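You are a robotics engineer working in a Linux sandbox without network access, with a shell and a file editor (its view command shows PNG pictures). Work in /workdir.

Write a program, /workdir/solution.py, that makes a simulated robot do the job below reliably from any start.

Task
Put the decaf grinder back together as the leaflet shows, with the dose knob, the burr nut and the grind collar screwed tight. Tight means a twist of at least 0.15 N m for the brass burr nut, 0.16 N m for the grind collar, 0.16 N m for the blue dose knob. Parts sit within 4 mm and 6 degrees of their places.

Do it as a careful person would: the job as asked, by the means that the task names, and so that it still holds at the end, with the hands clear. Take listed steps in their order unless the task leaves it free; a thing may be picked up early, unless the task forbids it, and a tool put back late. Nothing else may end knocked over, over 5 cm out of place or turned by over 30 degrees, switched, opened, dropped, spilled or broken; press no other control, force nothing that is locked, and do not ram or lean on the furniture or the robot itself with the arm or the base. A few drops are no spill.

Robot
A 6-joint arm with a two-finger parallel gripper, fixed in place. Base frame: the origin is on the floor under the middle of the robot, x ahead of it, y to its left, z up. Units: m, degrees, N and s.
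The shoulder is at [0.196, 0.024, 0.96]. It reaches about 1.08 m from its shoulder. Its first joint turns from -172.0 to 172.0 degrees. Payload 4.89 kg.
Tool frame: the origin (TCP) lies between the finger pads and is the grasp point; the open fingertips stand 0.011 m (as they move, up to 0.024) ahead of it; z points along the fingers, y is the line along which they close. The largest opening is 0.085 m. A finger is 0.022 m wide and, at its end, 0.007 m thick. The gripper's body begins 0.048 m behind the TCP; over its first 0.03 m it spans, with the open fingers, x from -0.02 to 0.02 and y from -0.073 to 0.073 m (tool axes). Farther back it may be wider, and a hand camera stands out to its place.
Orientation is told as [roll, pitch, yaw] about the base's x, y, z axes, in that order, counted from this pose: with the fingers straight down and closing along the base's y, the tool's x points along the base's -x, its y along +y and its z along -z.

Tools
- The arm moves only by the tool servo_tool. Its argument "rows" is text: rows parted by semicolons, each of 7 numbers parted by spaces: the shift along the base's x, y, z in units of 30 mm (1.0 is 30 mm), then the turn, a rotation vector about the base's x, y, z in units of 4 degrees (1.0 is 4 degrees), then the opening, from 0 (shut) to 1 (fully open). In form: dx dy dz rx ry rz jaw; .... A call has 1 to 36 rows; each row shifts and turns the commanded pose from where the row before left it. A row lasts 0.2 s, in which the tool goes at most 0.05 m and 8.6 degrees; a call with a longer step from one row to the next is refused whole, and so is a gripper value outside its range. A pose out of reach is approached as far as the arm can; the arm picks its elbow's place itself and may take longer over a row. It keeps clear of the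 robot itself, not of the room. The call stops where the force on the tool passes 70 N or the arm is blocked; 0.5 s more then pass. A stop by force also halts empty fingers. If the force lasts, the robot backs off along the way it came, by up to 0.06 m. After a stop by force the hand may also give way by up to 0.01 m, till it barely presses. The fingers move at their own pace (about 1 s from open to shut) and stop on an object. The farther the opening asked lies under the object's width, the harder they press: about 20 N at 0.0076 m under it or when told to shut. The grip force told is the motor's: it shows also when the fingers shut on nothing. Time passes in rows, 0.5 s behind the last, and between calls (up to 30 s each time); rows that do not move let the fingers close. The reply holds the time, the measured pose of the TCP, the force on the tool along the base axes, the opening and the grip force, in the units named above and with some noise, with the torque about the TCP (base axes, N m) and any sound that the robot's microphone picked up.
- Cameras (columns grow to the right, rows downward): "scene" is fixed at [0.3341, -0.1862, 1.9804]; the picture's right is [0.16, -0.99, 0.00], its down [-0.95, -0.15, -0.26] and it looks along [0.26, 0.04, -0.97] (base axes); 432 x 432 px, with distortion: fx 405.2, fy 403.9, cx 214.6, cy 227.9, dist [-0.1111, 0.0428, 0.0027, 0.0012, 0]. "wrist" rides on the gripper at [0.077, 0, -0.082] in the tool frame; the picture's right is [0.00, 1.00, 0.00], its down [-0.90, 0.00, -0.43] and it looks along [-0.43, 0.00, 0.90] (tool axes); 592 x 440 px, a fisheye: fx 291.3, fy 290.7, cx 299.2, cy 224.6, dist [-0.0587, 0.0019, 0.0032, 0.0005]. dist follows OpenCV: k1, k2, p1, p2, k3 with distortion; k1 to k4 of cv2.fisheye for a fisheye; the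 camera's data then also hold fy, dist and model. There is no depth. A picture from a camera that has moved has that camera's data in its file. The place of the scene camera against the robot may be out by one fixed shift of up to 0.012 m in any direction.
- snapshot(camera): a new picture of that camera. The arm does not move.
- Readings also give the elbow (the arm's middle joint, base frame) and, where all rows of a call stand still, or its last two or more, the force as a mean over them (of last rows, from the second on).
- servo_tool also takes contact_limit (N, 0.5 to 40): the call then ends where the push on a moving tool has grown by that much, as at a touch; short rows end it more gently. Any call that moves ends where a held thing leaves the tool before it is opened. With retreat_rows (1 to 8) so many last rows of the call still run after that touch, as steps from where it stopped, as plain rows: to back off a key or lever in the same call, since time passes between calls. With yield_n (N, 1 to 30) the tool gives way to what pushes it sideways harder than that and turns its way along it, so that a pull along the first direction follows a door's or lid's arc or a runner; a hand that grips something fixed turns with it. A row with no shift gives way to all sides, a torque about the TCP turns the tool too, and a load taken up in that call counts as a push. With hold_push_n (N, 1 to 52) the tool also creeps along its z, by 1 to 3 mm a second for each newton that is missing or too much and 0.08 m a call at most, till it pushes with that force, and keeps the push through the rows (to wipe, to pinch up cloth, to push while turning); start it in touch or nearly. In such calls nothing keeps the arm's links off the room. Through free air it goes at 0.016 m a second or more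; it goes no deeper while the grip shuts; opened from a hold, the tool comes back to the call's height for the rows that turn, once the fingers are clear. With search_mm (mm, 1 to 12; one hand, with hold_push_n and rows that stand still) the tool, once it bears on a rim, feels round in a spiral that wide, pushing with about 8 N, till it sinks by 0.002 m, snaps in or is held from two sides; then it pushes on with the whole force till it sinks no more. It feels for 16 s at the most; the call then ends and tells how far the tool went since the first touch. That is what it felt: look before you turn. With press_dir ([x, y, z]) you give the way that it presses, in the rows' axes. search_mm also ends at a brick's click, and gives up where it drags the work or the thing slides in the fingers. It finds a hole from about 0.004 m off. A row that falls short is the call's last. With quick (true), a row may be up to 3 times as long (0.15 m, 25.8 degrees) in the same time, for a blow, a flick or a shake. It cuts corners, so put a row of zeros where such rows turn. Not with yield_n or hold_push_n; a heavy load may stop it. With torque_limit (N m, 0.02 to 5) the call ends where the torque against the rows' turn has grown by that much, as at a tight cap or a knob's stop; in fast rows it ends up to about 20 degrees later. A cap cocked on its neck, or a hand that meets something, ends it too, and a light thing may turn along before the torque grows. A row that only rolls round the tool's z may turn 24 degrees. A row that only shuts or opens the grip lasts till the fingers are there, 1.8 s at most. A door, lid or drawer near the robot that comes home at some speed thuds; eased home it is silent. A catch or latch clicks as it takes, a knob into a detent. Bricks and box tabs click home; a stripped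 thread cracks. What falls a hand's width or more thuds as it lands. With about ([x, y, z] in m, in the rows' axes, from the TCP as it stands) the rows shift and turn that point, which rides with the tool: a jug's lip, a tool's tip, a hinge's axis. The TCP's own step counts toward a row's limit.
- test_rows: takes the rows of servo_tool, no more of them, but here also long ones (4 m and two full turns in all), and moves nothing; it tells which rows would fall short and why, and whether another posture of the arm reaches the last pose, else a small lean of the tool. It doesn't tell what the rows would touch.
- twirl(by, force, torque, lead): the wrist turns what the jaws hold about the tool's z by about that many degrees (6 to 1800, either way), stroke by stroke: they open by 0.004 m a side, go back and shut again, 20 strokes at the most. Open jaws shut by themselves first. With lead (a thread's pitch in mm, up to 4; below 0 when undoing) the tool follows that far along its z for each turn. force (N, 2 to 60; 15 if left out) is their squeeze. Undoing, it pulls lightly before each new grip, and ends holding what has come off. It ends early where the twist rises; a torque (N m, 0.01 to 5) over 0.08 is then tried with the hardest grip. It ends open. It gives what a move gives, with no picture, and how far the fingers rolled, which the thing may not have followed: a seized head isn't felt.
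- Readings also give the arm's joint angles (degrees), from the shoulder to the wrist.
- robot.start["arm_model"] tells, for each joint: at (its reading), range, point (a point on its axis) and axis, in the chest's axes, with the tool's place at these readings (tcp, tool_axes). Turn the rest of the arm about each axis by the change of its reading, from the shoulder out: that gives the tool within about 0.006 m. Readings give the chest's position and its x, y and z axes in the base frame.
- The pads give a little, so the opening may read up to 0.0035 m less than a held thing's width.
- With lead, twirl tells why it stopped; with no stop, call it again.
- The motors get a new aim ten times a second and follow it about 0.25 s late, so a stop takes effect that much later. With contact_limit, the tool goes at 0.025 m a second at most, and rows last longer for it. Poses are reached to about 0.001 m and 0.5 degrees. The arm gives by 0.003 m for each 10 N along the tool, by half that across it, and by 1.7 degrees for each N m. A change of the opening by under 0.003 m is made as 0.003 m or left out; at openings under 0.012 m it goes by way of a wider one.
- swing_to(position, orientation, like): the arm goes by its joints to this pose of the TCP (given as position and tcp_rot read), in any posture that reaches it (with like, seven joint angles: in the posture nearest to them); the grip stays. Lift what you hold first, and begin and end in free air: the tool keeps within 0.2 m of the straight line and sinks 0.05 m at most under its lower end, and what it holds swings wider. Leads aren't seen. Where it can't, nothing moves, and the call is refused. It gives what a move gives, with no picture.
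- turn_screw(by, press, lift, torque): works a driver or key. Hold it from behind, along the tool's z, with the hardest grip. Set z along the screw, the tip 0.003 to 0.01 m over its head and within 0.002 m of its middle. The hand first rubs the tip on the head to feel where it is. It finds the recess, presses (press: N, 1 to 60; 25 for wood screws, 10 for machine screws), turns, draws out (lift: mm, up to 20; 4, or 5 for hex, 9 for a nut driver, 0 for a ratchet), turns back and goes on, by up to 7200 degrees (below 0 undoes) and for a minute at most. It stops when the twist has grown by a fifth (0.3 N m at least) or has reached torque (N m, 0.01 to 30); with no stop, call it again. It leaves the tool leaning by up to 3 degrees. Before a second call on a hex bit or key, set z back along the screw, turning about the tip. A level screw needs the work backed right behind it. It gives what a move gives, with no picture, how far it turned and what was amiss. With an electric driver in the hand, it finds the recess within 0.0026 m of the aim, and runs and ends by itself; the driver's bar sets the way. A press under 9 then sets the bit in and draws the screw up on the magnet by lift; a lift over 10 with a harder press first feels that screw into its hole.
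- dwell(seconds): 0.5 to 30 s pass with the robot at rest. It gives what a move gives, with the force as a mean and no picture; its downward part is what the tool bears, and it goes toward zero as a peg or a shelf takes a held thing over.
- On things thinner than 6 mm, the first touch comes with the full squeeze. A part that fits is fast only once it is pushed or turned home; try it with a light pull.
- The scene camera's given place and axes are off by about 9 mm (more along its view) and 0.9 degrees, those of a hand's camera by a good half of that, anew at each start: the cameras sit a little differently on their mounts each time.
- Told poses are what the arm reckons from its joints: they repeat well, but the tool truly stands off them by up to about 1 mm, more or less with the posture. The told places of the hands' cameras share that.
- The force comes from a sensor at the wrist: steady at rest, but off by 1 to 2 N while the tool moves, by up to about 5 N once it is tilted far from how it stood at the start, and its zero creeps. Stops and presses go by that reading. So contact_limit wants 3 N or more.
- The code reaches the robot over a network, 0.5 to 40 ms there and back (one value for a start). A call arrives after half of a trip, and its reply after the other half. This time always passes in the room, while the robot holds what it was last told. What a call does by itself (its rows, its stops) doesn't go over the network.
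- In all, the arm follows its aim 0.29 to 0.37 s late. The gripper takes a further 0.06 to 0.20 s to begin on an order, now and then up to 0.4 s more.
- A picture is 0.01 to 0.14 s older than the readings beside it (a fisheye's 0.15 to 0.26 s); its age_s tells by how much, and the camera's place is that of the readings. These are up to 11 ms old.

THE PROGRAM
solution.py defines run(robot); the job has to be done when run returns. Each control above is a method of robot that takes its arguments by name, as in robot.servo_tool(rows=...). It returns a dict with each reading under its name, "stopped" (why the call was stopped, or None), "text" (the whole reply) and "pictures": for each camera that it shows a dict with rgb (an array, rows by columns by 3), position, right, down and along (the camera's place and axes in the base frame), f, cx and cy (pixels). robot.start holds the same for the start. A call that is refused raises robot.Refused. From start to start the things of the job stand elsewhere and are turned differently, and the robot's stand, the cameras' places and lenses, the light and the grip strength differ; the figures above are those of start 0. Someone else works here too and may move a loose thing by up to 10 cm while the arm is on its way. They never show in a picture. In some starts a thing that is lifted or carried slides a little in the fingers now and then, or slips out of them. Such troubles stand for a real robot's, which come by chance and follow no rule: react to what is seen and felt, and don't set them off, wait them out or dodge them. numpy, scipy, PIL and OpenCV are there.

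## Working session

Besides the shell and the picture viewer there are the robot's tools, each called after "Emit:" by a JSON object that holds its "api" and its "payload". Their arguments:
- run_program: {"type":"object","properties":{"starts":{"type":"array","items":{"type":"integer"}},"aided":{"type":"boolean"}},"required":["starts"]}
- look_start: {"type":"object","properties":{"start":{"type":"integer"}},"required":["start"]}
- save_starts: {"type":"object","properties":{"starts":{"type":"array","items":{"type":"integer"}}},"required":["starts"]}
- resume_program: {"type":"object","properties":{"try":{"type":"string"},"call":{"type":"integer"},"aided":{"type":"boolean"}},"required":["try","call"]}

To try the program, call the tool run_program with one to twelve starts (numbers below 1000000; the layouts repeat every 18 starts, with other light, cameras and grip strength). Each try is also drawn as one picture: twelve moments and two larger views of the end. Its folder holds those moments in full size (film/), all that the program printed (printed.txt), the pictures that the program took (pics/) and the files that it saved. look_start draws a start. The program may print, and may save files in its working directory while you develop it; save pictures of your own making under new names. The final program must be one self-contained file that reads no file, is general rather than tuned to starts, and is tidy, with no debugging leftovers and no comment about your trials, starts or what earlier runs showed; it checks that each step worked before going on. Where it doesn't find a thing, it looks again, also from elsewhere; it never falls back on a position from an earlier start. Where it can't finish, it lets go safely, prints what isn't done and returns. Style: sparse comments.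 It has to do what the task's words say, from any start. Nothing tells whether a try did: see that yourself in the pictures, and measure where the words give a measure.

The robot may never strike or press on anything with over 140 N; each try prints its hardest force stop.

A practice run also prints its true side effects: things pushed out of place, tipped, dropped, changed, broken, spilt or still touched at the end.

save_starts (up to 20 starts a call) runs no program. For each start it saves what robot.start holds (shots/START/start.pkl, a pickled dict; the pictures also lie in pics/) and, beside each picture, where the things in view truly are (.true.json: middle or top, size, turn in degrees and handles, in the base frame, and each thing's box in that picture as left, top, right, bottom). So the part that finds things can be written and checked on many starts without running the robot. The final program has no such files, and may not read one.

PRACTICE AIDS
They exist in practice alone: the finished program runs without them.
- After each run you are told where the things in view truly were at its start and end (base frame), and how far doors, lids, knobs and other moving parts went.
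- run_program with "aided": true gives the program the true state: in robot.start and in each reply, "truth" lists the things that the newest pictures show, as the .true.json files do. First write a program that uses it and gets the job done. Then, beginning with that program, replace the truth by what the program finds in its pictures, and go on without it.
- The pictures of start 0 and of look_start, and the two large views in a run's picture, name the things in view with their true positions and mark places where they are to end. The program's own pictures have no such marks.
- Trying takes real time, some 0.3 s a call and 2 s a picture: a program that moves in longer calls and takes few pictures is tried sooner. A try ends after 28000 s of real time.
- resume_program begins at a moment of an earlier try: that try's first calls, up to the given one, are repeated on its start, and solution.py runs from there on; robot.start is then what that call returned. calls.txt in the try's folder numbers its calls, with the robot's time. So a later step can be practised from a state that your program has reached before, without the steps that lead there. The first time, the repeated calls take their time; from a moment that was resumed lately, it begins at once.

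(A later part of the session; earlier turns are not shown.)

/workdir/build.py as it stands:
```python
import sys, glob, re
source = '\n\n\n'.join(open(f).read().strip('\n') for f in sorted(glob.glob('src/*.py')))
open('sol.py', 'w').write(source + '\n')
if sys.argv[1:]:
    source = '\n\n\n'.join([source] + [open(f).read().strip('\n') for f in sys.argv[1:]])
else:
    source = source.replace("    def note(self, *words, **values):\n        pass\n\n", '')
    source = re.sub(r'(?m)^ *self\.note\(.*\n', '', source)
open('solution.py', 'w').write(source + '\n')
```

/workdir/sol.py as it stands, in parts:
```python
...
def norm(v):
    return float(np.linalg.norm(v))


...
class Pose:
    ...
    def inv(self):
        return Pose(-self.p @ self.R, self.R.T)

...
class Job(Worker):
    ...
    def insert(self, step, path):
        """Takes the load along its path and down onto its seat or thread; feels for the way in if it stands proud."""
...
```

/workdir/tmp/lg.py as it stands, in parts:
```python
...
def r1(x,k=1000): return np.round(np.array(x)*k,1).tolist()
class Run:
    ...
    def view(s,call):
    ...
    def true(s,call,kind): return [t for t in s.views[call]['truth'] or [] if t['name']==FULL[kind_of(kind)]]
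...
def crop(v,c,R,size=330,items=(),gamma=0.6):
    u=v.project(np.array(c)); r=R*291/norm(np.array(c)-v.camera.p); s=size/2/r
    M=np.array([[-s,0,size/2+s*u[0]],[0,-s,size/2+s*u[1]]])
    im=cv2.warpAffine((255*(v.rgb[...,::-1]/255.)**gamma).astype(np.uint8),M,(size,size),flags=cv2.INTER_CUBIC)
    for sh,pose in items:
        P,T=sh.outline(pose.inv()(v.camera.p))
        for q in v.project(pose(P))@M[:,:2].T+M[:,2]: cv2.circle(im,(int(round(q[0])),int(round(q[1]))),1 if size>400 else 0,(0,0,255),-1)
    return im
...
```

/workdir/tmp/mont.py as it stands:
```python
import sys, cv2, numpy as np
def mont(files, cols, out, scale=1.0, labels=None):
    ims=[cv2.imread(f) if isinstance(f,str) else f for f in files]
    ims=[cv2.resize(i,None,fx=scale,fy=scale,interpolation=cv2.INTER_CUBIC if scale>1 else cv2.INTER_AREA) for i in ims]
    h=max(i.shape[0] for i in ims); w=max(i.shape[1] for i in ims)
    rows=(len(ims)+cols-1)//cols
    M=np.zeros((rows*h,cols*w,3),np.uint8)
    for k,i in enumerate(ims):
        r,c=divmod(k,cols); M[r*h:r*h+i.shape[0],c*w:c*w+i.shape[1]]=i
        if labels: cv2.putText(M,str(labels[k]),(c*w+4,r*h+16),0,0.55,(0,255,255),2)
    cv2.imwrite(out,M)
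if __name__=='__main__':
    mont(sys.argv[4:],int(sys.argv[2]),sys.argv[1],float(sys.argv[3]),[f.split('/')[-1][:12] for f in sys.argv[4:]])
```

```bash
cd /workdir && python3 build.py dev/log.py >/dev/null; cat > tmp/a1.py <<'E'
import sys; sys.path.insert(0,'tmp')
from lg import *
r=Run('023_start120')
ims=[];lab=[]
for c in sorted(r.views):
    if 376<=c<=660:
        t=r.true(c,'nut')
        if not t: continue
        t=t[0]; v=r.view(c); d=norm(np.array(t['centre'])-v.camera.p)
        if d<0.27:
            print(c, r1(r.g.inv()(np.array(t['centre']))), {k:t[k] for k in t if k not in('centre','name','box')})
            if len(ims)<20: ims.append(crop(v,t['centre'],0.03,size=240)); lab.append(str(c))
mont(ims,5,'tmp/o.png',1,lab)
E
python3 tmp/a1.py | cut -c1-200 | head -50; cat src/47_scene.py
```

```text
378 [-97.6, 162.7, 7.4] {'size': [0.021, 0.021, 0.013], 'yaw': 89.0, 'tilt': 0, 'foot_top_z': [0.74, 0.753]}
380 [-97.6, 162.7, 7.4] {'size': [0.021, 0.021, 0.013], 'yaw': 89.0, 'tilt': 0, 'foot_top_z': [0.74, 0.753]}
383 [-97.6, 162.7, 7.4] {'size': [0.021, 0.021, 0.013], 'yaw': 89.0, 'tilt': 0, 'foot_top_z': [0.74, 0.753]}
398 [-115.6, -105.3, 10.4] {'size': [0.021, 0.021, 0.013], 'yaw': -152.0, 'tilt': 90, 'foot_top_z': [0.735, 0.765]}
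400 [-115.6, -105.3, 10.4] {'size': [0.021, 0.021, 0.013], 'yaw': -152.0, 'tilt': 90, 'foot_top_z': [0.735, 0.765]}
402 [-115.6, -105.3, 10.4] {'size': [0.021, 0.021, 0.013], 'yaw': -152.0, 'tilt': 90, 'foot_top_z': [0.735, 0.765]}
405 [-115.6, -105.3, 10.4] {'size': [0.021, 0.021, 0.013], 'yaw': -152.0, 'tilt': 90, 'foot_top_z': [0.735, 0.765]}
413 [-115.6, -105.3, 10.4] {'size': [0.021, 0.021, 0.013], 'yaw': -159.0, 'tilt': 90, 'foot_top_z': [0.735, 0.765]}
415 [-115.6, -105.3, 10.4] {'size': [0.021, 0.021, 0.013], 'yaw': -159.0, 'tilt': 90, 'foot_top_z': [0.735, 0.765]}
417 [-115.6, -105.3, 10.4] {'size': [0.021, 0.021, 0.013], 'yaw': -159.0, 'tilt': 90, 'foot_top_z': [0.735, 0.765]}
420 [-115.6, -105.3, 10.4] {'size': [0.021, 0.021, 0.013], 'yaw': -159.0, 'tilt': 90, 'foot_top_z': [0.735, 0.765]}
428 [-115.6, -105.3, 10.4] {'size': [0.021, 0.021, 0.013], 'yaw': -164.0, 'tilt': 90, 'foot_top_z': [0.735, 0.765]}
431 [-115.6, -105.3, 10.4] {'size': [0.021, 0.021, 0.013], 'yaw': -164.0, 'tilt': 90, 'foot_top_z': [0.735, 0.765]}
465 [-113.5, -108.8, 10.4] {'size': [0.021, 0.021, 0.013], 'yaw': 166.0, 'tilt': 90, 'foot_top_z': [0.735, 0.765]}
467 [-113.5, -108.8, 10.4] {'size': [0.021, 0.021, 0.013], 'yaw': 166.0, 'tilt': 90, 'foot_top_z': [0.735, 0.765]}
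470 [-113.5, -108.8, 10.4] {'size': [0.021, 0.021, 0.013], 'yaw': 166.0, 'tilt': 90, 'foot_top_z': [0.735, 0.765]}
477 [-118.5, -113.8, 10.4] {'size': [0.021, 0.021, 0.013], 'yaw': 136.0, 'tilt': 90, 'foot_top_z': [0.735, 0.765]}
511 [-118.5, -113.8, 10.4] {'size': [0.021, 0.021, 0.013], 'yaw': 136.0, 'tilt': 90, 'foot_top_z': [0.735, 0.765]}
529 [-118.5, -113.8, 10.4] {'size': [0.021, 0.021, 0.013], 'yaw': 136.0, 'tilt': 90, 'foot_top_z': [0.735, 0.765]}
532 [-118.5, -113.8, 10.4] {'size': [0.021, 0.021, 0.013], 'yaw': 136.0, 'tilt': 90, 'foot_top_z': [0.735, 0.765]}
536 [-113.5, -110.2, 10.4] {'size': [0.021, 0.021, 0.013], 'yaw': 131.0, 'tilt': 90, 'foot_top_z': [0.735, 0.765]}
538 [-0.2, -0.1, 232.4] {'size': [0.021, 0.021, 0.013], 'yaw': 115.0, 'tilt': 90, 'foot_top_z': [0.957, 0.986]}
544 [-0.2, 1.3, 217.4] {'size': [0.021, 0.021, 0.013], 'yaw': 75.0, 'tilt': 90, 'foot_top_z': [0.942, 0.972]}
546 [-0.2, 1.3, 217.4] {'size': [0.021, 0.021, 0.013], 'yaw': 75.0, 'tilt': 90, 'foot_top_z': [0.942, 0.972]}
548 [-0.2, 1.3, 217.4] {'size': [0.021, 0.021, 0.013], 'yaw': 75.0, 'tilt': 90, 'foot_top_z': [0.942, 0.972]}
550 [-0.2, 1.3, 217.4] {'size': [0.021, 0.021, 0.013], 'yaw': 75.0, 'tilt': 90, 'foot_top_z': [0.942, 0.972]}
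552 [-0.2, 1.3, 217.4] {'size': [0.021, 0.021, 0.013], 'yaw': 75.0, 'tilt': 90, 'foot_top_z': [0.942, 0.972]}
554 [-0.2, 1.3, 217.4] {'size': [0.021, 0.021, 0.013], 'yaw': 75.0, 'tilt': 90, 'foot_top_z': [0.942, 0.972]}
562 [-0.2, 1.3, 217.4] {'size': [0.021, 0.021, 0.013], 'yaw': 75.0, 'tilt': 90, 'foot_top_z': [0.942, 0.972]}
564 [-0.2, 1.3, 217.4] {'size': [0.021, 0.021, 0.013], 'yaw': 75.0, 'tilt': 90, 'foot_top_z': [0.942, 0.972]}
578 [-0.2, 1.3, 217.4] {'size': [0.021, 0.021, 0.013], 'yaw': 75.0, 'tilt': 90, 'foot_top_z': [0.942, 0.972]}
580 [-0.2, 1.3, 217.4] {'size': [0.021, 0.021, 0.013], 'yaw': 75.0, 'tilt': 90, 'foot_top_z': [0.942, 0.972]}
588 [-0.2, 1.3, 217.4] {'size': [0.021, 0.021, 0.013], 'yaw': 75.0, 'tilt': 90, 'foot_top_z': [0.942, 0.972]}
590 [-0.2, 1.3, 217.4] {'size': [0.021, 0.021, 0.013], 'yaw': 75.0, 'tilt': 90, 'foot_top_z': [0.942, 0.972]}
594 [-0.2, 1.3, 217.4] {'size': [0.021, 0.021, 0.013], 'yaw': 75.0, 'tilt': 90, 'foot_top_z': [0.942, 0.972]}
605 [-2.4, -0.8, 231.4] {'size': [0.021, 0.021, 0.013], 'yaw': 76.0, 'tilt': 90, 'foot_top_z': [0.956, 0.986]}
615 [4.0, -0.1, 231.4] {'size': [0.021, 0.021, 0.013], 'yaw': 70.0, 'tilt': 95, 'foot_top_z': [0.955, 0.986]}
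619 [-81.8, -200.1, 35.4] {'size': [0.021, 0.021, 0.013], 'yaw': 58.0, 'tilt': 95, 'foot_top_z': [0.76, 0.79]}
624 [-81.1, -200.8, 11.4] {'size': [0.021, 0.021, 0.013], 'yaw': 64.0, 'tilt': 90, 'foot_top_z': [0.736, 0.765]}
626 [-81.1, -200.8, 11.4] {'size': [0.021, 0.021, 0.013], 'yaw': 64.0, 'tilt': 90, 'foot_top_z': [0.736, 0.765]}
629 [-81.8, -201.5, 10.4] {'size': [0.021, 0.021, 0.013], 'yaw': 64.0, 'tilt': 90, 'foot_top_z': [0.736, 0.765]}
631 [-3.1, -0.1, 231.4] {'size': [0.021, 0.021, 0.013], 'yaw': 80.0, 'tilt': 90, 'foot_top_z': [0.956, 0.986]}
637 [1.2, -0.1, 232.4] {'size': [0.021, 0.021, 0.013], 'yaw': 85.0, 'tilt': 88, 'foot_top_z': [0.957, 0.987]}
647 [-5.2, 3.5, 232.4] {'size': [0.021, 0.021, 0.013], 'yaw': 88.0, 'tilt': 88, 'foot_top_z': [0.957, 0.987]}
651 [-82.5, -199.4, 35.4] {'size': [0.021, 0.021, 0.013], 'yaw': 73.0, 'tilt': 88, 'foot_top_z': [0.76, 0.79]}
656 [-81.8, -200.1, 11.4] {'size': [0.021, 0.021, 0.013], 'yaw': 71.0, 'tilt': 90, 'foot_top_z': [0.736, 0.765]}
658 [-81.8, -200.1, 11.4] {'size': [0.021, 0.021, 0.013], 'yaw': 71.0, 'tilt': 90, 'foot_top_z': [0.736, 0.765]}
SUPPORTS = {'board': ('pin', 'spring'), 'stand': ('hopper',)}
BY_SIZE = (('board', 'pan', 'ring', 'doser lid', 'burr', 'carrier', 'collar', 'hopper', 'hopper lid', 'star'),
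           ('stand', 'sweeper', 'knob', 'nut', 'pin', 'guard'), ('spring',))
# Room that the hand keeps out of, but that is not looked for in pictures.
BACKGROUND = ('leaflet', 'plate', 'wall')
BOARD_TOP = 8 * MM
TABLE = np.array([(-0.29, 0.39), (-0.59, 0.59)])
PLAUSIBLE, SURE = 0.38, 0.5


def kind_of(name):
    return name.rstrip(' 123')


def resting(shape, R):
    """A shape's pose with the orientation R, on the table and over the origin."""
    return Pose(-(R @ shape.middle) * (1, 1, 0) - (shape.corners @ R.T)[:, 2].min() * UP, R)


def ways_to_rest(kind, tilt):
    """The poses in which a thing rests on the table at a tilt."""
    shape = SHAPES[kind]
    period = PERIODS.get(kind, 1) if tilt == 0 else 180 if kind in REVERSIBLE else 360
    step = min(math.degrees(4.5 * MM / shape.radius), 15) * (2 if tilt and shape.radius > 30 * MM else 1)
    return [resting(shape, spin(UP, yaw) @ spin((0, 1, 0), tilt)) for yaw in np.arange(0, period, step)]


@functools.cache
def ways_to_lean(kind):
    """Poses at all the tilts in which a thing may be left after a fall."""
    shape = SHAPES[kind]
    step = 30 if shape.radius < 20 * MM else 10 if kind in ('ring', 'doser lid', 'hopper lid', 'collar') else 15
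    most = {'pan': 30, 'pin': 180, 'guard': 120, 'hopper': 120}.get(kind, 90)
    turns = [spin(UP, yaw) @ spin((0, 1, 0), tilt) @ spin(UP, roll)
             for tilt in range(0, most + 1, step) for roll in range(0, PERIODS.get(kind, 1), step)
             for yaw in np.linspace(0, 360, int(360 / step * math.sin(math.radians(tilt))) + 1, endpoint=False)]
    return [resting(shape, R) for R in turns]


def footprint(points):
    return cv2.convexHull(np.float32(points[:, :2]))


def inside(outline, p):
    """How far a point lies inside a footprint."""
    return cv2.pointPolygonTest(outline, tuple(p[:2]), True)


class Thing:
    """A thing at a pose. It is perched if it rests on more than the table, the board or the stand."""

    def __init__(self, kind, pose, loose=True, perched=False, score=0.0):
        self.kind, self.shape, self.pose = kind, SHAPES[kind], pose
        self.loose, self.perched, self.score = loose, perched, score

    @property
    def centre(self):
        return self.pose(self.shape.middle)

    @property
    def corners(self):
        return self.pose(self.shape.corners)

    @property
    def bottom(self):
        return self.corners[:, 2].min()

    @property
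    def stable_tilt(self):
        return min((0, *TILTS.get(self.kind, ())), key=lambda tilt: abs(tilt - self.pose.tilt))

    @property
    def askew(self):
        return abs(self.stable_tilt - self.pose.tilt)

    def like(self, pose):
        """The one among the thing's equivalent poses that is nearest to a given pose."""
        own = self.reversed().pose if self.kind in REVERSIBLE and self.pose.axis @ pose.axis < 0 else self.pose
        roll = heading(own.R.T @ pose.R[:, 0])
        return own * Pose(R=spin(UP, roll - wrap(roll, PERIODS.get(self.kind, 1))))

    def reversed(self):
        return Thing(self.kind, self.pose.turned(spin(self.pose.R[:, 1], 180), self.centre), self.loose, self.perched)

    def levelled(self):
        """The pose, tipped to the nearest tilt at which the thing rests on a level top."""
        hinge = toward(heading(self.pose.axis) + 90)
        return self.pose.turned(spin(hinge, self.stable_tilt - self.pose.tilt), self.centre)

    def distance(self, P):
        return self.shape.distance((P - self.pose.p) @ self.pose.R)

    def gap_to(self, other):
        return other.distance(self.pose(thinned(self.shape.skin, 1500))).min()

    def clashes(self, other):
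        """Whether the two take up the same room, by more than a rough find explains."""
        if self.kind in SUPPORTS.get(other.kind, ()) or other.kind in SUPPORTS.get(self.kind, ()):
            return False
        pairs = [(self, other), (other, self)][:1 + other.loose]
        if other.loose and not any(k.perched or k.pose.tilt > 20 or k.kind == 'board' for k in (self, other)):
            return any(inside(footprint(a.corners), b.centre) > -0.6 * inside(footprint(b.corners), b.centre)
                       for a, b in pairs)
        return any(a.gap_to(b) < -4.5 * MM for a, b in pairs) or norm(self.centre - other.centre) < 10 * MM


class Scene:
    """Where the things stand, as far as is known."""

    def __init__(self, grinder):
        self.frame, self.table = grinder, grinder.p[2]
        self.things = {kind: Thing(kind, grinder, loose=False) for kind in ('grinder', *BACKGROUND)}
        self.phantoms, self.last_seen = [], {}
        x, y = np.meshgrid(np.arange(-0.26, 0.14, 0.02), np.arange(-0.58, 0.58, 0.02))
        self.tabletop = grinder(np.c_[x.ravel(), y.ravel(), 0 * x.ravel()])

    def forget(self, name):
        """Takes a thing off the map, and returns it."""
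        self.last_seen[name] = self.things[name].centre
        return self.things.pop(name)

    def distances(self, points, radii, skip=(), within=0.025):
        """How far some balls are from each of the things that they come near."""
        found = {}
        for name, thing in self.things.items():
            near = np.linalg.norm(points - thing.centre, axis=1) - radii < thing.shape.radius + within
            if name not in skip and near.any():
                found[name] = min(within, (thing.distance(points[near]) - radii[near]).min())
        return found

    def hidden(self, thing, eye):
        """The share of a thing that the others hide from an eye."""
        P = thinned(thing.corners, 30)
        rays = P[:, None] + np.linspace(0.03, 0.9, 30)[:, None] * (eye - P)[:, None]
        blocked = [(other.distance(rays) < -1 * MM).any(1) for other in self.things.values()
                   if other is not thing and other.kind not in BACKGROUND and not other.shape.clear]
        return np.any(blocked, axis=0).mean()

    def neighbours(self, name, within):
        """The loose parts around a thing, the nearest first."""
        gaps = {other: self.things[name].gap_to(thing) for other, thing in self.things.items()
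                if thing.loose and other != name and other not in SUPPORTS}
        return sorted((other for other in gaps if gaps[other] < within), key=gaps.get)

    def patch_around(self, p):
        return np.clip(self.frame.inv()(p)[:2, None] + (-0.2, 0.2), TABLE[:, :1], TABLE[:, 1:])

    def floors(self, thing):
        """The heights of the table, the board or the stand that a thing may rest on where it is."""
        board = self.things.get('board')
        within = inside(footprint(board.corners), thing.centre) if board and thing.kind not in SUPPORTS else -1
        rises = [0] * (within < 4 * MM) + [BOARD_TOP] * (within > -4 * MM)
        return self.table + np.array(rises + [5 * MM] * (thing.kind == 'hopper' and thing.pose.tilt < 10))

    def mask(self, view, skip=(), level=None, edges=True):
        """Closes the parts of a picture that show known things; with a level, just their edges and what is higher."""
        covered = np.zeros_like(view.free)
        for name, thing in self.things.items():
            if name not in skip and name not in BACKGROUND:
                solids = [k for k in thing.shape.solids[name in SUPPORTS:]
                          if level is None or thing.pose(k.hull)[:, 2].max() > level + 15 * MM]
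                view.paint(solids, thing.pose, covered, level or 0.0)
                if edges and len(solids) < len(thing.shape.solids):
                    view.draw(thing.shape, thing.pose, covered)
        if edges:
            view.draw(TABLE_TOP, self.frame, covered)
        view.open = view.free * (1 - cv2.dilate(covered, np.ones((3, 3), np.uint8)))

    def unmask(self, view, name, thing=None, edges=False):
        """Closes the parts of a picture where other things may hide this one."""
        thing = thing or self.things[name]
        raised = thing.perched or thing.bottom > self.table + 14 * MM
        self.mask(view, [name], thing.corners[:, 2].max() if raised else None, edges)

    def examine(self, thing, views, trust=0.0):
        """The thing as it fits the views best near its pose, with a score for how well it shows."""
        views = best_views(views, thinned(thing.corners, 60))
        if not views:
            return Thing(thing.kind, thing.pose, perched=thing.perched)
        if thing.kind == 'spring':
            return self.fit_spring(thing, views)
        if thing.kind == 'pin' and abs(thing.pose.tilt - 90) < 45:
            return self.fit_fallen_pin(thing, views, trust)
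        return self.fit(thing, views, trust)

    def fit(self, thing, views, trust):
        kind, shape, fits = thing.kind, thing.shape, []
        if thing.perched:
            thing = Thing(kind, refine(shape, thing.pose, views, (8, 6, 4, 3, 2, 1.5), 4 * MM, 6))
            thing = thing.reversed() if kind in REVERSIBLE and thing.pose.tilt > 90 else thing
            fits = [(thing.pose, True, -0.05)]
            thing = Thing(kind, thing.levelled()) if thing.askew < 12 else None
            if thing:
                fits.append((refine(shape, thing.pose, views, rise=4 * MM), True, -0.025))
        for rise in self.floors(thing) - thing.bottom if thing else ():
            if abs(rise) < 5 * MM or not fits:
                fits.append((refine(shape, lifted(thing.pose, rise), views), False, 0))
        best = max((Thing(kind, pose, perched=perched, score=likeness(shape, pose, views, trust) + handicap)
                    for pose, perched, handicap in fits), key=lambda fit: fit.score)
        if kind not in PERIODS and best.pose.tilt < 0.5:
            best.pose = Pose(best.pose.p, self.frame.R)
        return best

    def fit_fallen_pin(self, thing, views, trust):
        """The head fits either way round, so the way counts in which the thin shank shows and has room."""
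        def merit(fit):
            shank = fit.pose(PIN_SHANK.skin)
            overlap = max(0.0, -self.things['plate'].distance(shank).min())
            return likeness(PIN_SHANK, fit.pose, views) + fit.score / 2 - 100 * overlap

        flipped = thing.pose.turned(spin(thing.pose.R[:, 1], 180), thing.pose(PIN_HEAD))
        return max((self.fit(Thing('pin', pose, perched=thing.perched), views, trust)
                    for pose in (thing.pose, flipped)), key=merit)

    def fit_spring(self, thing, views):
        fits, ways = [], ways_to_rest('spring', 0) + ways_to_rest('spring', 90)
        floors = [(z, False) for z in self.floors(thing) if abs(z - thing.bottom) < 10 * MM]
        for z, perched in floors + [(thing.bottom, True)] * thing.perched:
            poses = [Pose((*thing.centre[:2], z), self.frame.R) * way for way in ways]
            score, pose = match_outline(thing.shape, poses, views, rises=np.arange(-6, 7, 2) * MM if perched else (0,))
            fits.append(Thing('spring', pose, perched=perched, score=score - 0.02 * perched))
        return max(fits, key=lambda fit: fit.score)

    def rate(self, thing, view):
        """How well one picture shows a thing at its pose."""
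        if thing.kind == 'spring':
            return match_outline(thing.shape, [thing.pose], [view], reach=2 * MM)[0]
        return likeness(thing.shape, thing.pose, [view], TRUST)

    def has_strayed(self, name, views):
        """Whether some pictures show the place of a thing without it."""
        thing = self.things[name]
        for view in views:
            self.unmask(view, name)
        views = [view for view in views if view.shows(thinned(thing.corners, 100)).mean() > 0.7
                 and unit(view.camera.p - thing.centre)[2] > 0.7]
        return bool(views) and self.examine(thing, views, TRUST).score < 0.2

    def find(self, names, views, patch=TABLE):
        """Looks for things that rest on a patch of the table; the large ones first, to mask them."""
        for kinds in BY_SIZE:
            for count in (3, 8):
                wanted = [name for name in names if kind_of(name) in kinds and name not in self.things]
                if wanted:
                    for view in views:
                        self.mask(view, edges='spring' not in kinds)
                    sweep, found = Sweep(views, self.frame, *patch), []
                    for kind in sorted(set(map(kind_of, wanted))):
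                        rises = (0, BOARD_TOP) if kind in SUPPORTS['board'] else (0,)
                        for tilts in [(0, 90)] if kind == 'spring' else [(tilt,) for tilt in (0, *TILTS.get(kind, ()))]:
                            poses = [lifted(k, z) for tilt in tilts for k in ways_to_rest(kind, tilt) for z in rises]
                            found += self.propose(kind, sweep, poses, count + 3 * (kind == 'spring'), perched=False)
                    self.admit(wanted, found)

    def propose(self, kind, sweep, poses, count, perched):
        for rough, pose in sweep.candidates(SHAPES[kind], poses, count):
            thing = self.examine(Thing(kind, pose, perched=perched), sweep.views)
            shown = max(view.shows(thinned(thing.corners, 100)).mean() for view in sweep.views)
            thing.score = (thing.score * rough - 0.04 if kind == 'spring' else thing.score) * ramp(shown, 0.1, 0.6)
            yield thing

    def storeys(self, patch, margin):
        """The heights over a patch of the table on which something may lie, each with the patch that it spans."""
        found = {(0, 0, 0): patch}
        for name, thing in self.things.items():
            for solid in thing.shape.solids if name not in BACKGROUND else ():
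                P = self.frame.inv()(thing.pose(solid.hull))
                span = np.clip(np.c_[P.min(0) - margin, P.max(0) + margin][:2], patch[:, :1], patch[:, 1:])
                if np.ptp(P[:, :2], axis=0).min() > 15 * MM and np.ptp(span, axis=1).min() > margin:
                    found.setdefault((round(P[:, 2].max() / 0.008) * 0.008, *np.round(P.mean(0)[:2] / 0.05)), span)
        return [(key[0], span) for key, span in found.items()]

    def find_perched(self, name, views, patch):
        """Looks for a thing at any tilt, on the table or on other things; keeps an earlier find if it is better."""
        kind, last = kind_of(name), self.things.pop(name, None)
        found, shape = [last] * bool(last), SHAPES[kind]
        poses = [k for tilt in (0, 90) for k in ways_to_rest(kind, tilt)] if kind == 'spring' else ways_to_lean(kind)
        for height, span in self.storeys(patch, 0.5 * shape.radius):
            for view in views:
                self.mask(view, level=self.table + height + min(shape.height, 20 * MM), edges=kind != 'spring')
            hanging = [lifted(k, height - k.p[2]) for k in poses if k.tilt < 50 and 8 * MM < k.p[2] < height]
            found += self.propose(kind, Sweep(views, self.frame, *span), [lifted(k, height) for k in poses] + hanging,
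                                  2 if height else 5, perched=True)
        self.admit([name], found)

    def find_lost(self, name, views, patch):
        """The likeliest find for a thing that may have fallen and pushed others about, or None."""
        strays = {other: self.forget(other) for other, thing in list(self.things.items())
                  if thing.loose and thing.kind != 'spring' and self.has_strayed(other, views)}
        self.find([name, *strays], views, patch)
        self.things.update({other: k for other, k in strays.items() if other not in self.things and self.possible(k)})
        if name not in self.things or self.things[name].score < SURE and kind_of(name) != 'spring':
            self.find_perched(name, views, patch)
        return self.things.pop(name, None)

    def admit(self, names, found):
        """Takes the best of some finds, as far as they can be real, for the things of these names."""
        for thing in sorted(found, key=lambda thing: -thing.score):
            name = next((n for n in names if kind_of(n) == thing.kind and n not in self.things), None)
            if name and thing.score > PLAUSIBLE and self.possible(thing):
                self.things[name] = thing

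    def possible(self, thing):
        """Whether a find is borne by something, takes no other thing's room, and is no known lookalike."""
        others = [other for name, other in self.things.items() if name not in BACKGROUND]
        steady = thing.kind in PERIODS or thing.askew < 12
        borne = steady and abs(thing.bottom - self.table) < 6 * MM or min(map(thing.gap_to, others)) < 8 * MM
        lookalikes = [k.centre for k in self.phantoms if k.kind == thing.kind]
        if thing.kind == 'spring' and 'carrier' in self.things:
            lookalikes += [self.things['carrier'].pose(ear + 22 * MM * UP) for ear in POSTS]
        refuted = any(norm(p - thing.centre) < 12 * MM for p in lookalikes)
        return borne and not refuted and not any(map(thing.clashes, others))
```

View /workdir/tmp/o.png

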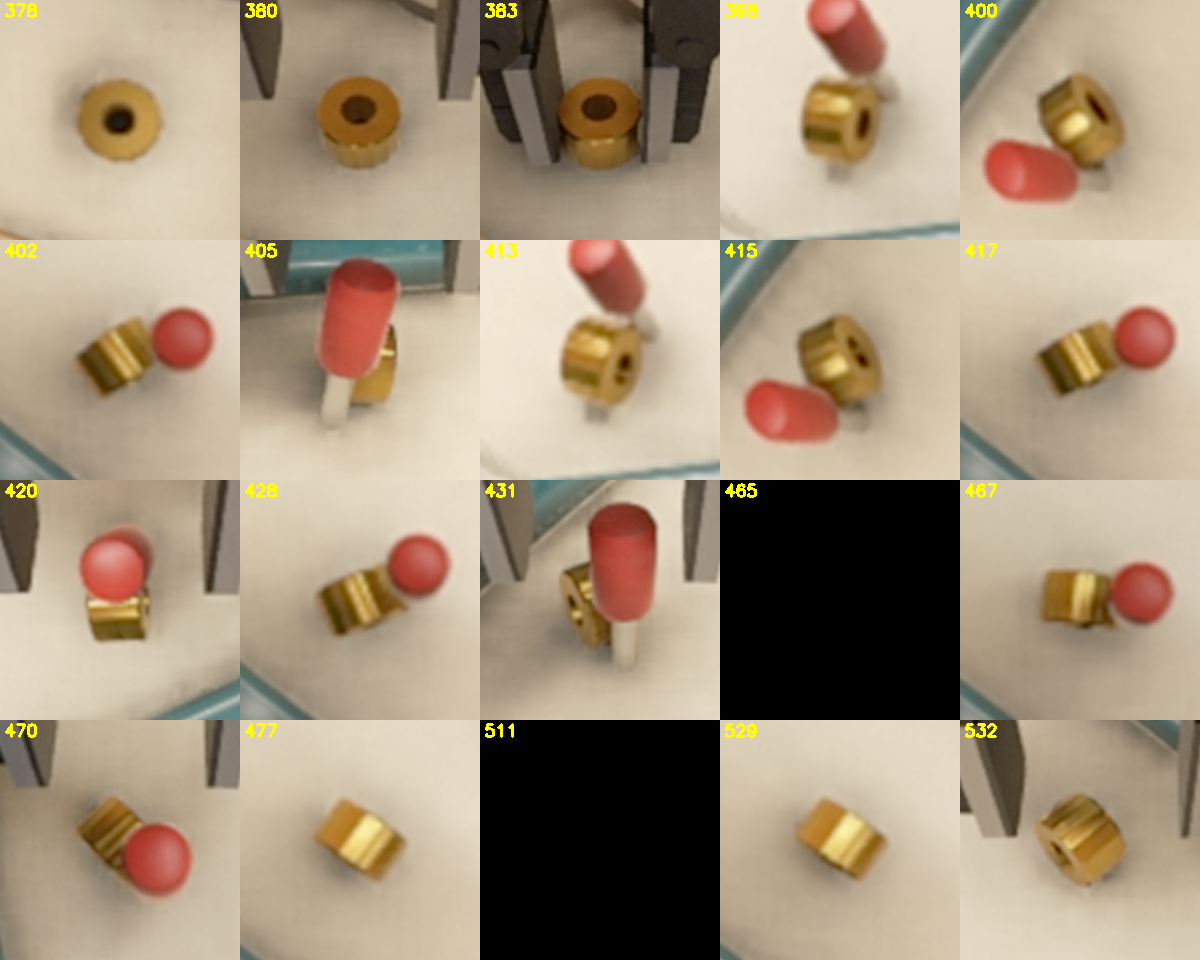

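```bash
cd /workdir && cat src/45_find.py src/25_parts.py src/30_view.py
```

```text
TRUST = 0.6


class Sweep:
    """What several views show on level planes over a patch of the table."""
    CELL, LEVEL = 2 * MM, 4 * MM

    def __init__(self, views, frame, xs, ys):
        self.views, self.frame, self.cache = views, frame, {}
        self.x, self.y = (lo + np.arange(math.ceil((hi - lo) / self.CELL / 8) * 8) * self.CELL for lo, hi in (xs, ys))

    def layer(self, level, tone):
        """One plane's map of a tone, or its two maps of edge directions, in 127ths."""
        if (level, tone) not in self.cache:
            size = (len(self.x), len(self.y))
            x, y = np.meshgrid(self.x.reshape(-1, 4).mean(1), self.y.reshape(-1, 4).mean(1))
            P = self.frame(np.stack([x, y, 0 * x + level * self.LEVEL], -1))
            total = np.zeros((2 if tone else 3,) + size[::-1], np.float32)
            for v in self.views:
                d = v.camera.p - P
                w = ramp(d[..., 2] / np.linalg.norm(d, axis=2), 0.6, 0.95) * (0.3 / np.linalg.norm(d, axis=2)) ** 2
                if w.any():
                    uv = cv2.resize(np.float32(v.project(P)), size)
                    w = cv2.resize(np.float32(w), size) * cv2.remap(v.open, uv, None, cv2.INTER_NEAREST)
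                    flat = cv2.remap(v.tone(tone) if tone else v.soft, uv, None, cv2.INTER_LINEAR)
                    for sums, values in zip(total, (1, flat) if tone else (1, *edge_directions(flat))):
                        sums += w * values
            self.cache[level, tone] = [np.pad(np.int8(np.round(127 * k / (total[0] + 0.2))), 70) for k in total[1:]]
        return self.cache[level, tone]

    def gather(self, P, tone, weights):
        total = np.zeros((len(self.y), len(self.x)), np.float32)
        for (i, j, k), w in zip(np.round(P / (self.CELL, self.CELL, self.LEVEL)).astype(int), weights):
            for plane, weight in zip(self.layer(k, tone), w):
                window = np.float32(plane[70 + j:70 + j + len(self.y), 70 + i:70 + i + len(self.x)])
                cv2.scaleAdd(window, weight / 127, total, total)
        return np.maximum(total / len(P), 0)

    def score(self, shape, pose):
        """How well the shape, posed so, fits at each cell."""
        P, T, skins = shape.from_above(pose.R[2])
        scores = [self.gather(pose(Q), tone, np.ones((len(Q), 1))) for tone, Q in skins.items()]
        if 'coil' not in skins:
            scores.append(self.gather(pose(P), None, -doubled(T @ pose.R.T)))
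        return np.prod(scores, axis=0) ** (1 / len(scores))

    def candidates(self, shape, poses, count):
        """The best fits, and the best of those that cannot be the leaflet's print."""
        best, which = np.full((len(self.y), len(self.x)), -1.0), 0
        for k, pose in enumerate(poses):
            score = self.score(shape, pose)
            best, which = np.maximum(best, score), np.where(score > best, k, which)
        rows, cols = np.nonzero(best >= cv2.dilate(best, np.ones((9, 9), np.uint8)))
        order = np.argsort(-best[rows, cols])
        bare = LEAFLET_ROOM.distance(np.c_[self.x[cols], self.y[rows], 0 * rows]) > 1 * MM
        order = np.union1d(order[:count], order[bare[order]][:count])
        return [(best[j, i], self.frame * poses[which[j, i]].moved(vec(self.x[i], self.y[j])))
                for j, i in zip(rows[order], cols[order])]


def best_views(views, P, count=4):
    def worth(v):
        d = v.camera.p - P.mean(0)
        return ramp(v.shows(P).mean(), 0.2, 0.9) * (ramp(unit(d)[2], 0.45, 0.9) + 0.01) / norm(d)

    ranked = sorted(views, key=worth, reverse=True)[:count]
    return [v for v in ranked if worth(v) > 0.05 * worth(ranked[0])]


def likeness(shape, pose, views, trust=0.0):
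    """How well a shape's edges and colours show at a pose, up to 1; trust is the share that edges alone earn."""
    edges, rims, tones = [], [], []
    for v in views:
        eye = pose.inv()(v.camera.p)
        P, T = shape.outline(eye)
        uv, across = across_edges(lambda Q: v.project(pose(Q)), P, T)
        shown = sample(v.open, uv, cv2.INTER_NEAREST) > 0
        cover = v.paint(shape.solids, pose)
        rim = sample(cover, uv + 2 * across, cv2.INTER_NEAREST) != sample(cover, uv - 2 * across, cv2.INTER_NEAREST)
        strength = (sample(v.grain, uv) * doubled(across)).sum(1)
        edges.append(strength[shown])
        rims.append(strength[shown & rim])
        for tone in sorted(set(shape.tones) - {''}):
            Q = thinned(shape.skin[shape.tones == tone], 150)
            uv = v.project(pose(Q[~shape.hides(Q, eye)]))
            tones.append(sample(v.tone(tone), uv)[sample(v.open, uv, cv2.INTER_NEAREST) > 0])

    def mean(lists):
        return float(sum(k.sum() for k in lists) / (sum(map(len, lists)) + 8))

    return (mean(edges) + mean(rims)) / 2 * (min(trust + mean(tones) / 0.45, 1) if tones else 1)


def refine(shape, pose, views, reaches=(6, 4, 3, 2, 1.5), rise=0.3 * MM, tip=1e-4):
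    """The pose that fits the edges best; rise and tip tell how far its height and its tilt are in doubt."""
    def place(x):
        return pose.turned(cv2.Rodrigues(np.radians(x[3:]))[0], pose(shape.middle)).moved(x[:3])

    targets = [(v, lambda x, v=v: v.camera.inv() * place(x), shape.outline, v.open) for v in views]
    return place(fit_edges(targets, np.zeros(6), (3 * MM, 3 * MM, rise, tip, tip, 4), reaches)[0])


def sag(shape, pose, view, pivot, axis, keyed):
    """The pose of a held thing that may have slid down, tipped about an axis or, if it is keyed, turned."""
    def place(x):
        return pose.turned(spin(axis, x[1]) @ spin(UP, x[2]), pivot).moved(x[0] * UP)

    target = (view, lambda x: view.camera.inv() * place(x), shape.outline, view.open)
    freedoms = [(0, 0)] + [(3, 0)] * int(shape.radius > 22 * MM) + [(0, 4)] * keyed
    best = (0.3, pose)
    for (tip, turn), z in itertools.product(freedoms, (0, -4, -8)):
        for yaw in {0, -1.5 * turn, 1.5 * turn}:
            x = fit_edges([target], (z * MM, 0, yaw), (4 * MM, tip + 0.001, turn + 0.001), (4, 3, 2, 1.5))[0]
            score = likeness(shape, place(x), [view], TRUST) - 8 * abs(x[0]) - 0.015 * (tip + turn)
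            best = max(best, (score, place(x)), key=lambda fit: fit[0])
    return best[1]


def match_outline(shape, poses, views, reach=6 * MM, rises=(0,)):
    """The best of the poses, shifted so that the shape covers what looks like a coil; and how well it does."""
    steps = np.arange(-reach, reach, reach / 20)
    shifts = np.stack(np.meshgrid(steps, steps, rises), -1).reshape(-1, 3)
    best = (-1.0, None)
    for pose in poses:
        scores = []
        for v in views:
            middle = pose(shape.middle)
            half = int(1.6 * shape.radius * v.focal[0] / norm(middle - v.camera.p)) + 3
            centre, uv = v.project(middle), v.project(middle + shifts)
            fine = np.zeros((8 * half + 4,) * 2, np.uint8)
            hull = cv2.convexHull(np.int32(np.round((v.project(pose(shape.corners)) - centre + half) * 4 + 1.5)))
            cv2.polylines(cv2.fillConvexPoly(fine, hull, 255), [hull], True, 255, 7)
            cover = cv2.resize(np.float32(fine), None, fx=0.25, fy=0.25, interpolation=cv2.INTER_AREA)
            slack = int(abs(uv - centre).max()) + 2
            patch = cv2.getRectSubPix(v.tone('coil') * v.open, (2 * (half + slack) + 1,) * 2, tuple(centre))
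            match = cv2.matchTemplate(patch, cv2.GaussianBlur(cover, (0, 0), 1.8), cv2.TM_CCOEFF_NORMED)
            scores.append(sample(match, uv - centre + slack, cv2.INTER_CUBIC))
        score = np.mean(scores, axis=0)
        if score.max() > best[0]:
            best = (float(score.max()), pose.moved(shifts[score.argmax()]))
    return best
def lid_shape(r, tone):
    return Shape(Round(0, 5.3, r - 6), Round(5.3, 8, r, tone=tone), Round(8, 10.5, r, top=10.2, tone=tone),
                 Round(10.5, 28.3, 10.2, tone='dark'), step=2)


SHAPES = {
    'grinder': GRINDER,
    'leaflet': LEAFLET_ROOM,
    'plate': PLATE_ROOM,
    'wall': WALL,
    'pan': Shape(Block((-47.5, 47.5), (-44.5, 44.5), (3, 14.5), tone='dark'), Block((-43, 43), (-40, 40), (0, 3)),
                 Block((-66, -47.5), (-10.5, 10.5), (3, 26), tone='dark')),
    'star': Shape(Round(0, 26, 10.9, bore=4), *[Block((9, 38), (-1.3, 1.3), (0, 12), a) for a in range(0, 360, 60)],
                  step=1.5),
    'sweeper': Shape(Round(0, 15.4, 10.9, bore=4.1, tone='green'),
                     *[Block((9, 36.2), (-4.3, 4.3), (0, 2.6), a, tone='green') for a in (90, 270)], step=1.5),
    'knob': Shape(Round(0, 12.5, 11.9, bore=4, tone='blue'), step=1),
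    'ring': Shape(Round(0, 62, 46.8, bore=44.2), clear=True),
    'doser lid': lid_shape(49, None),
    'burr': Shape(Round(0, 11.6, 31.8), Round(11.6, 25.5, 10.9, bore=4, tone='brass'), step=1.5),
    'nut': Shape(Round(0, 12.5, 9.8, bore=4, tone='brass'), step=1),
    'spring': Shape(Round(0, 16, 5.6, tone='coil'), step=1),
    'carrier': Shape(Round(0, 25, 31.3, bore=14.8), Round(25, 53.7, 20.3, bore=14.8),
                     *[Round(20, 25, 7.7, bore=3.4, at=p[:2] / MM) for p in POSTS],
                     *[Block((30, 39), (-5.4, 5.4), (20, 25), heading(p)) for p in POSTS], step=1.5),
    'collar': Shape(Round(0, 38, 58.7, bore=21.2, tone='dark'), Round(38, 57.8, 26.9, bore=21.2, tone='dark')),
    'pin': Shape(Round(0, 22.5, 2.9), Round(22.5, 44.5, 6.6, tone='red'), step=1),
    'hopper': Shape(Round(0, 12.5, 12.8, bore=10, tone='amber'), Round(12.5, 33.5, 22.4, bore=10, tone='amber'),
                    Round(33.5, 70.3, 22.4, top=54.7, wall=2.8, tone='amber'),
                    Round(70.3, 99.8, 54.7, wall=2.8, tone='amber')),
    'guard': Shape(Round(0, 18.8, 19.3, tone='dark'), Round(18.8, 29, 19.3, top=5.6, tone='dark'),
                   Round(29, 59.8, 5.6, tone='dark'), step=1.5),
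    'hopper lid': lid_shape(56.7, 'dark'),
    'board': Shape(Block((-85, 85), (-30, 30), (0, 8), tone='wood'), Round(8, 22, 10, at=(60, 0), tone='wood'),
                   *[Round(8, 16, 1.7, at=(x, 0)) for x in (-60, -20, 20)], step=3),
    'stand': Shape(Round(0, 5, 45, tone='wood'), Round(5, 13, 19, bore=14, tone='wood'), step=3),
}
PIN_SHANK, PIN_HEAD = Shape(SHAPES['pin'].solids[0], step=1), 33.5 * MM * UP

# The turn, in degrees, after which a thing looks the same again; the other things are round.
PERIODS = {'pan': 360, 'star': 60, 'sweeper': 180, 'carrier': 120, 'board': 360}
REVERSIBLE = ('knob', 'nut', 'ring', 'spring')
# The tilts, about its y, at which a thing can lie on its side.
TILTS = {'hopper': (60.5,), 'spring': (90,), 'pin': (90,), 'knob': (90,), 'nut': (90,), 'ring': (90,),
         'sweeper': (90,), 'guard': (90, 108.5)}
def told_camera(picture):
    u, _, vt = np.linalg.svd(np.array([picture[k] for k in ('right', 'down', 'along')], float).T)
    return Pose(picture['position'], u @ vt)


class View:
    """A picture of the hand's fisheye camera.

    Its masks mark the pixels that are clear of the hand (free), and those that no known thing covers either (open).
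    """

    def __init__(self, picture, tool, gap, mount):
        self.rgb, self.tool, self.gap = picture['rgb'], tool, gap
        self.told = told_camera(picture)
        self.camera = self.told * mount
        self.focal = np.array([picture['f'], picture.get('fy', picture['f'])])
        self.centre = np.array([picture['cx'], picture['cy']])
        self.dist = picture['dist']
        self.soft = cv2.GaussianBlur(np.sqrt(self.rgb.astype(np.float32) / 255), (0, 0), 0.8)
        self.white = np.percentile(self.soft, 85, axis=(0, 1)).astype(np.float32)
        self.cache = {}
        rows, cols = self.rgb.shape[:2]
        v, u = np.mgrid[:rows, :cols]
        frame = (np.hypot(u - self.centre[0], v - self.centre[1]) < cols / 2 - 12) & (v > 2) & (v < rows - 3)
        hand = self.paint(finger_shape(round(gap / MM)).solids, tool)
        self.free = self.open = np.uint8(frame) * (1 - cv2.dilate(hand, np.ones((5, 5), np.uint8)))

    def lens(self, Q):
        x, y, z = Q[..., 0], Q[..., 1], Q[..., 2]
        r = np.hypot(x, y) + 1e-12
        t = np.minimum(np.arctan2(r, z), 1.7)
        k, s = self.dist, t * t
        g = t * (1 + s * (k[0] + s * (k[1] + s * (k[2] + s * k[3])))) / r
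        return np.stack([x * g, y * g], -1) * self.focal + self.centre

    def project(self, P):
        return self.lens((P - self.camera.p) @ self.camera.R)

    def shows(self, P):
        return sample(self.open, self.project(P), cv2.INTER_NEAREST) > 0

    def paint(self, solids, pose, mask=None, above=-math.inf):
        """The pixels that some solids cover, as far as they rise above a height."""
        mask = np.zeros(self.rgb.shape[:2], np.uint8) if mask is None else mask
        for solid in solids:
            uv = self.project(np.maximum(pose(solid.hull), (-math.inf, -math.inf, above)))
            cv2.fillConvexPoly(mask, cv2.convexHull(np.round(uv * 8).astype(np.int32)), 1, shift=3)
        return mask

    def draw(self, shape, pose, mask):
        """Marks the pixels along a shape's edges."""
        key = (shape, pose.p.tobytes())
        if key not in self.cache:
            P, T = shape.outline(pose.inv()(self.camera.p))
            dashes = np.stack([P - T * shape.step, P + T * shape.step], 1)
            self.cache[key] = np.int32(np.round(self.project(pose(dashes))))
        cv2.polylines(mask, self.cache[key], False, 1, 1)

    def find_white(self, table):
        """Takes the colour of the table top, given as points on it, for white."""
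        uv = self.project(table[np.argsort(np.linalg.norm(table - self.camera.p, axis=1))[:len(table) // 3]])
        shown = sample(self.free, uv, cv2.INTER_NEAREST) > 0
        if shown.sum() > 20:
            self.white = np.percentile(sample(self.soft, uv[shown]), 75, axis=0).astype(np.float32)

    def tone(self, name):
        """How much each pixel looks like the named material, from 0 to 1."""
        if name not in self.cache:
            c = np.maximum(self.soft / self.white, 0.02)
            bright, red, blue = c.max(2), np.log(c[..., 0] / c[..., 1]), np.log(c[..., 2] / c[..., 1])
            share = {
                'dark': lambda: ramp(bright, 0.8, 0.6),
                'red': lambda: ramp(red + blue, 0.05, 0.17) * ramp(red, 0.08, 0.18),
                'blue': lambda: ramp(blue - red, 0.1, 0.25) * ramp(blue, 0.03, 0.12),
                'green': lambda: ramp(red, -0.03, -0.1) * ramp(blue, -0.02, -0.09),
                'brass': lambda: ramp(blue, -0.08, -0.2) * ramp(red, -0.08, -0.02) * ramp(bright, 0.4, 0.55),
                'amber': lambda: ramp(red - blue, 0.08, 0.2) * ramp(bright, 0.4, 0.55),
                'wood': lambda: ramp(red - blue, 0.04, 0.1) * ramp(bright, 0.55, 0.7),
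                'coil': lambda: ramp(busyness(c), 0.004, 0.024),
            }[name]()
            self.cache[name] = cv2.convertScaleAbs(share, alpha=255)
        return self.cache[name] * np.float32(1 / 255)

    @property
    def grain(self):
        if 'grain' not in self.cache:
            self.cache['grain'] = np.dstack(edge_directions(self.soft))
        return self.cache['grain']

    def trace(self, uv, across, reach):
        """How far along `across` the strongest edge lies from each point, and its strength."""
        s = np.arange(-reach - 0.75, reach + 0.76, 0.25)
        line = uv[:, None] + s[:, None] * across[:, None]
        along = across[:, None, ::-1] * (1, -1)
        profile = sum(sample(self.soft, line + k * along, cv2.INTER_CUBIC) for k in (-1, 0, 1)) / 3
        slope = np.linalg.norm(profile[:, 4:] - profile[:, :-4], axis=2)
        peak = slope[:, 1:-1] * ((slope[:, 1:-1] >= slope[:, 2:]) & (slope[:, 1:-1] >= slope[:, :-2]))
        s = s[3:-3]
        best = (peak * (1 - 0.5 * (s / (reach + 0.5)) ** 2)).argmax(1)
        return s[best], peak[np.arange(len(uv)), best]


def ramp(value, zero, one):
    return np.clip((value - zero) / (one - zero), 0, 1)


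def gradient_products(image):
    gx, gy = (cv2.Sobel(image, cv2.CV_32F, k, 1 - k, scale=1 / 8) for k in (1, 0))
    return [cv2.transform(a * b, np.full((1, 3), 1 / 3)) for a, b in ((gx, gx), (gy, gy), (gx, gy))]


def edge_directions(image, faint=0.008):
    """Cosine and sine of twice the gradient's angle, fading where the image is flat."""
    xx, yy, xy = gradient_products(image)
    energy = xx + yy + faint ** 2
    return (xx - yy) / energy, 2 * xy / energy


def busyness(image):
    """Large where the image changes in all directions at once, as on a coil; small along plain edges."""
    xx, yy, xy = (cv2.GaussianBlur(k, (0, 0), 1.5) for k in gradient_products(image))
    return np.sqrt(np.maximum(xx + yy - np.hypot(xx - yy, 2 * xy), 0) / 2)


def doubled(n):
    return np.stack([n[:, 0] ** 2 - n[:, 1] ** 2, 2 * n[:, 0] * n[:, 1]], 1)


def sample(image, uv, how=cv2.INTER_LINEAR):
    shape = uv.shape[:-1]
    flat = uv.reshape(-1, 2).astype(np.float32)
    padded = np.zeros((len(flat) // 1024 + 1, 1024, 2), np.float32)
    padded.reshape(-1, 2)[:len(flat)] = flat
    out = cv2.remap(image, padded, None, how)
    return out.reshape((-1,) + image.shape[2:])[:len(flat)].reshape(shape + image.shape[2:])


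def across_edges(project, P, T):
    uv = project(P)
    t = project(P + T * 1e-4) - uv
    t /= np.linalg.norm(t, axis=-1, keepdims=True) + 1e-12
    return uv, t[..., ::-1] * (1, -1)


def fit_edges(targets, x, spread, reaches):
    """Moves model edges onto picture edges.

    Each target is (view, place, outline): place(x) is the model's pose in the camera's frame, and
    outline(eye) gives its edges. spread is how far each unknown may be expected from its first value.
    Returns the unknowns and the share of edge points that were matched.
    """
    x0, spread = np.array(x, float), np.array(spread, float)
    x, share = x0.copy(), 0.0
    for reach in reaches:
        matches, total = [], 0
        for view, place, outline, masked in targets:
            pose = place(x)
            P, T = outline(pose.inv().p)
            uv, across = across_edges(lambda Q: view.lens(pose(Q)), P, T)
            if masked is not None:
                shown = sample(masked, uv, cv2.INTER_NEAREST) > 0
                P, uv, across = P[shown], uv[shown], across[shown]
            if len(P):
                shift, strength = view.trace(uv, across, reach)
                good = strength > 0.012
                total += len(P)
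                matches.append((view, place, P[good], (uv + shift[:, None] * across)[good], across[good],
                                np.minimum(strength[good] / 0.04, 1)))
        if sum(len(m[2]) for m in matches) < 8:
            return x, 0.0

        def misses(y):
            return np.concatenate([((v.lens(place(y)(P)) - hit) * across).sum(1)
                                   for v, place, P, hit, across, _ in matches])

        trust = np.concatenate([m[5] for m in matches])
        r = misses(x)
        J = np.stack([(misses(x + d * 0.01) - r) / 0.01 for d in np.diag(spread)], 1)
        step = np.zeros(len(x))
        for width in np.geomspace(reach / 2, max(reach / 5, 0.4), 5):
            w = trust / (1 + ((r + J @ step) / width) ** 2)
            step = -np.linalg.solve(J.T @ (J * w[:, None]) + np.eye(len(x)), J.T @ (w * r) + (x - x0) / spread)
        x = x + step * spread
        share = float((abs(r + J @ step) < 0.8).sum() / total)
    return x, share
```

```bash
cd /workdir && cat runs/023_start121/printed.txt; python3 - <<'E'
import sys; sys.path.insert(0,'tmp')
from lg import *
for n in ('023_start121','023_start122','023_start120'):
    r=Run(n); print([(e['call'],e['name']) for e in r.states])
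E
```

```text
star: (let fall)
sweeper: (let fall)
sweeper: the fingers missed it
sweeper: the fingers missed it
sweeper: the fingers missed it
sweeper: the fingers met something on their way
sweeper: the fingers met something on their way
sweeper: the fingers met something on their way
sweeper: the fingers missed it
sweeper: the fingers missed it
sweeper: the fingers missed it
   FAILED the sweeper could not be fitted
knob: (let fall)
burr: (let fall)
nut: (let fall)
spring 1: (let fall)
spring 3: the fingers met something on their way
spring 3: the fingers met something on their way
spring 3: (let fall)
carrier: (let fall)
pin: (let fall)
pin: it does not lie as it did
hopper: it does not go down on its seat
The grinder is assembled.
time 2361.9 calls 910 cpu 401
[(27, 'pan'), (48, 'star'), (107, 'sweeper'), (292, 'knob'), (351, 'ring'), (371, 'doser lid'), (391, 'burr'), (451, 'nut'), (503, 'spring 1'), (568, 'spring 2'), (588, 'spring 3'), (682, 'carrier'), (743, 'collar'), (768, 'pin'), (825, 'hopper'), (875, 'guard'), (893, 'hopper lid')]
[(29, 'pan'), (48, 'star'), (69, 'sweeper'), (114, 'knob'), (182, 'ring'), (198, 'doser lid'), (215, 'burr'), (272, 'nut'), (293, 'spring 1'), (352, 'spring 2'), (425, 'spring 3'), (449, 'carrier'), (514, 'collar'), (535, 'pin'), (584, 'hopper'), (600, 'guard'), (689, 'hopper lid')]
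[(27, 'pan'), (50, 'star'), (115, 'sweeper'), (207, 'knob'), (281, 'ring'), (299, 'doser lid'), (321, 'burr'), (376, 'nut'), (681, 'spring 1'), (756, 'spring 2'), (814, 'spring 3'), (893, 'carrier'), (1185, 'collar'), (1204, 'pin'), (1285, 'hopper'), (1302, 'guard'), (1387, 'hopper lid')]
```

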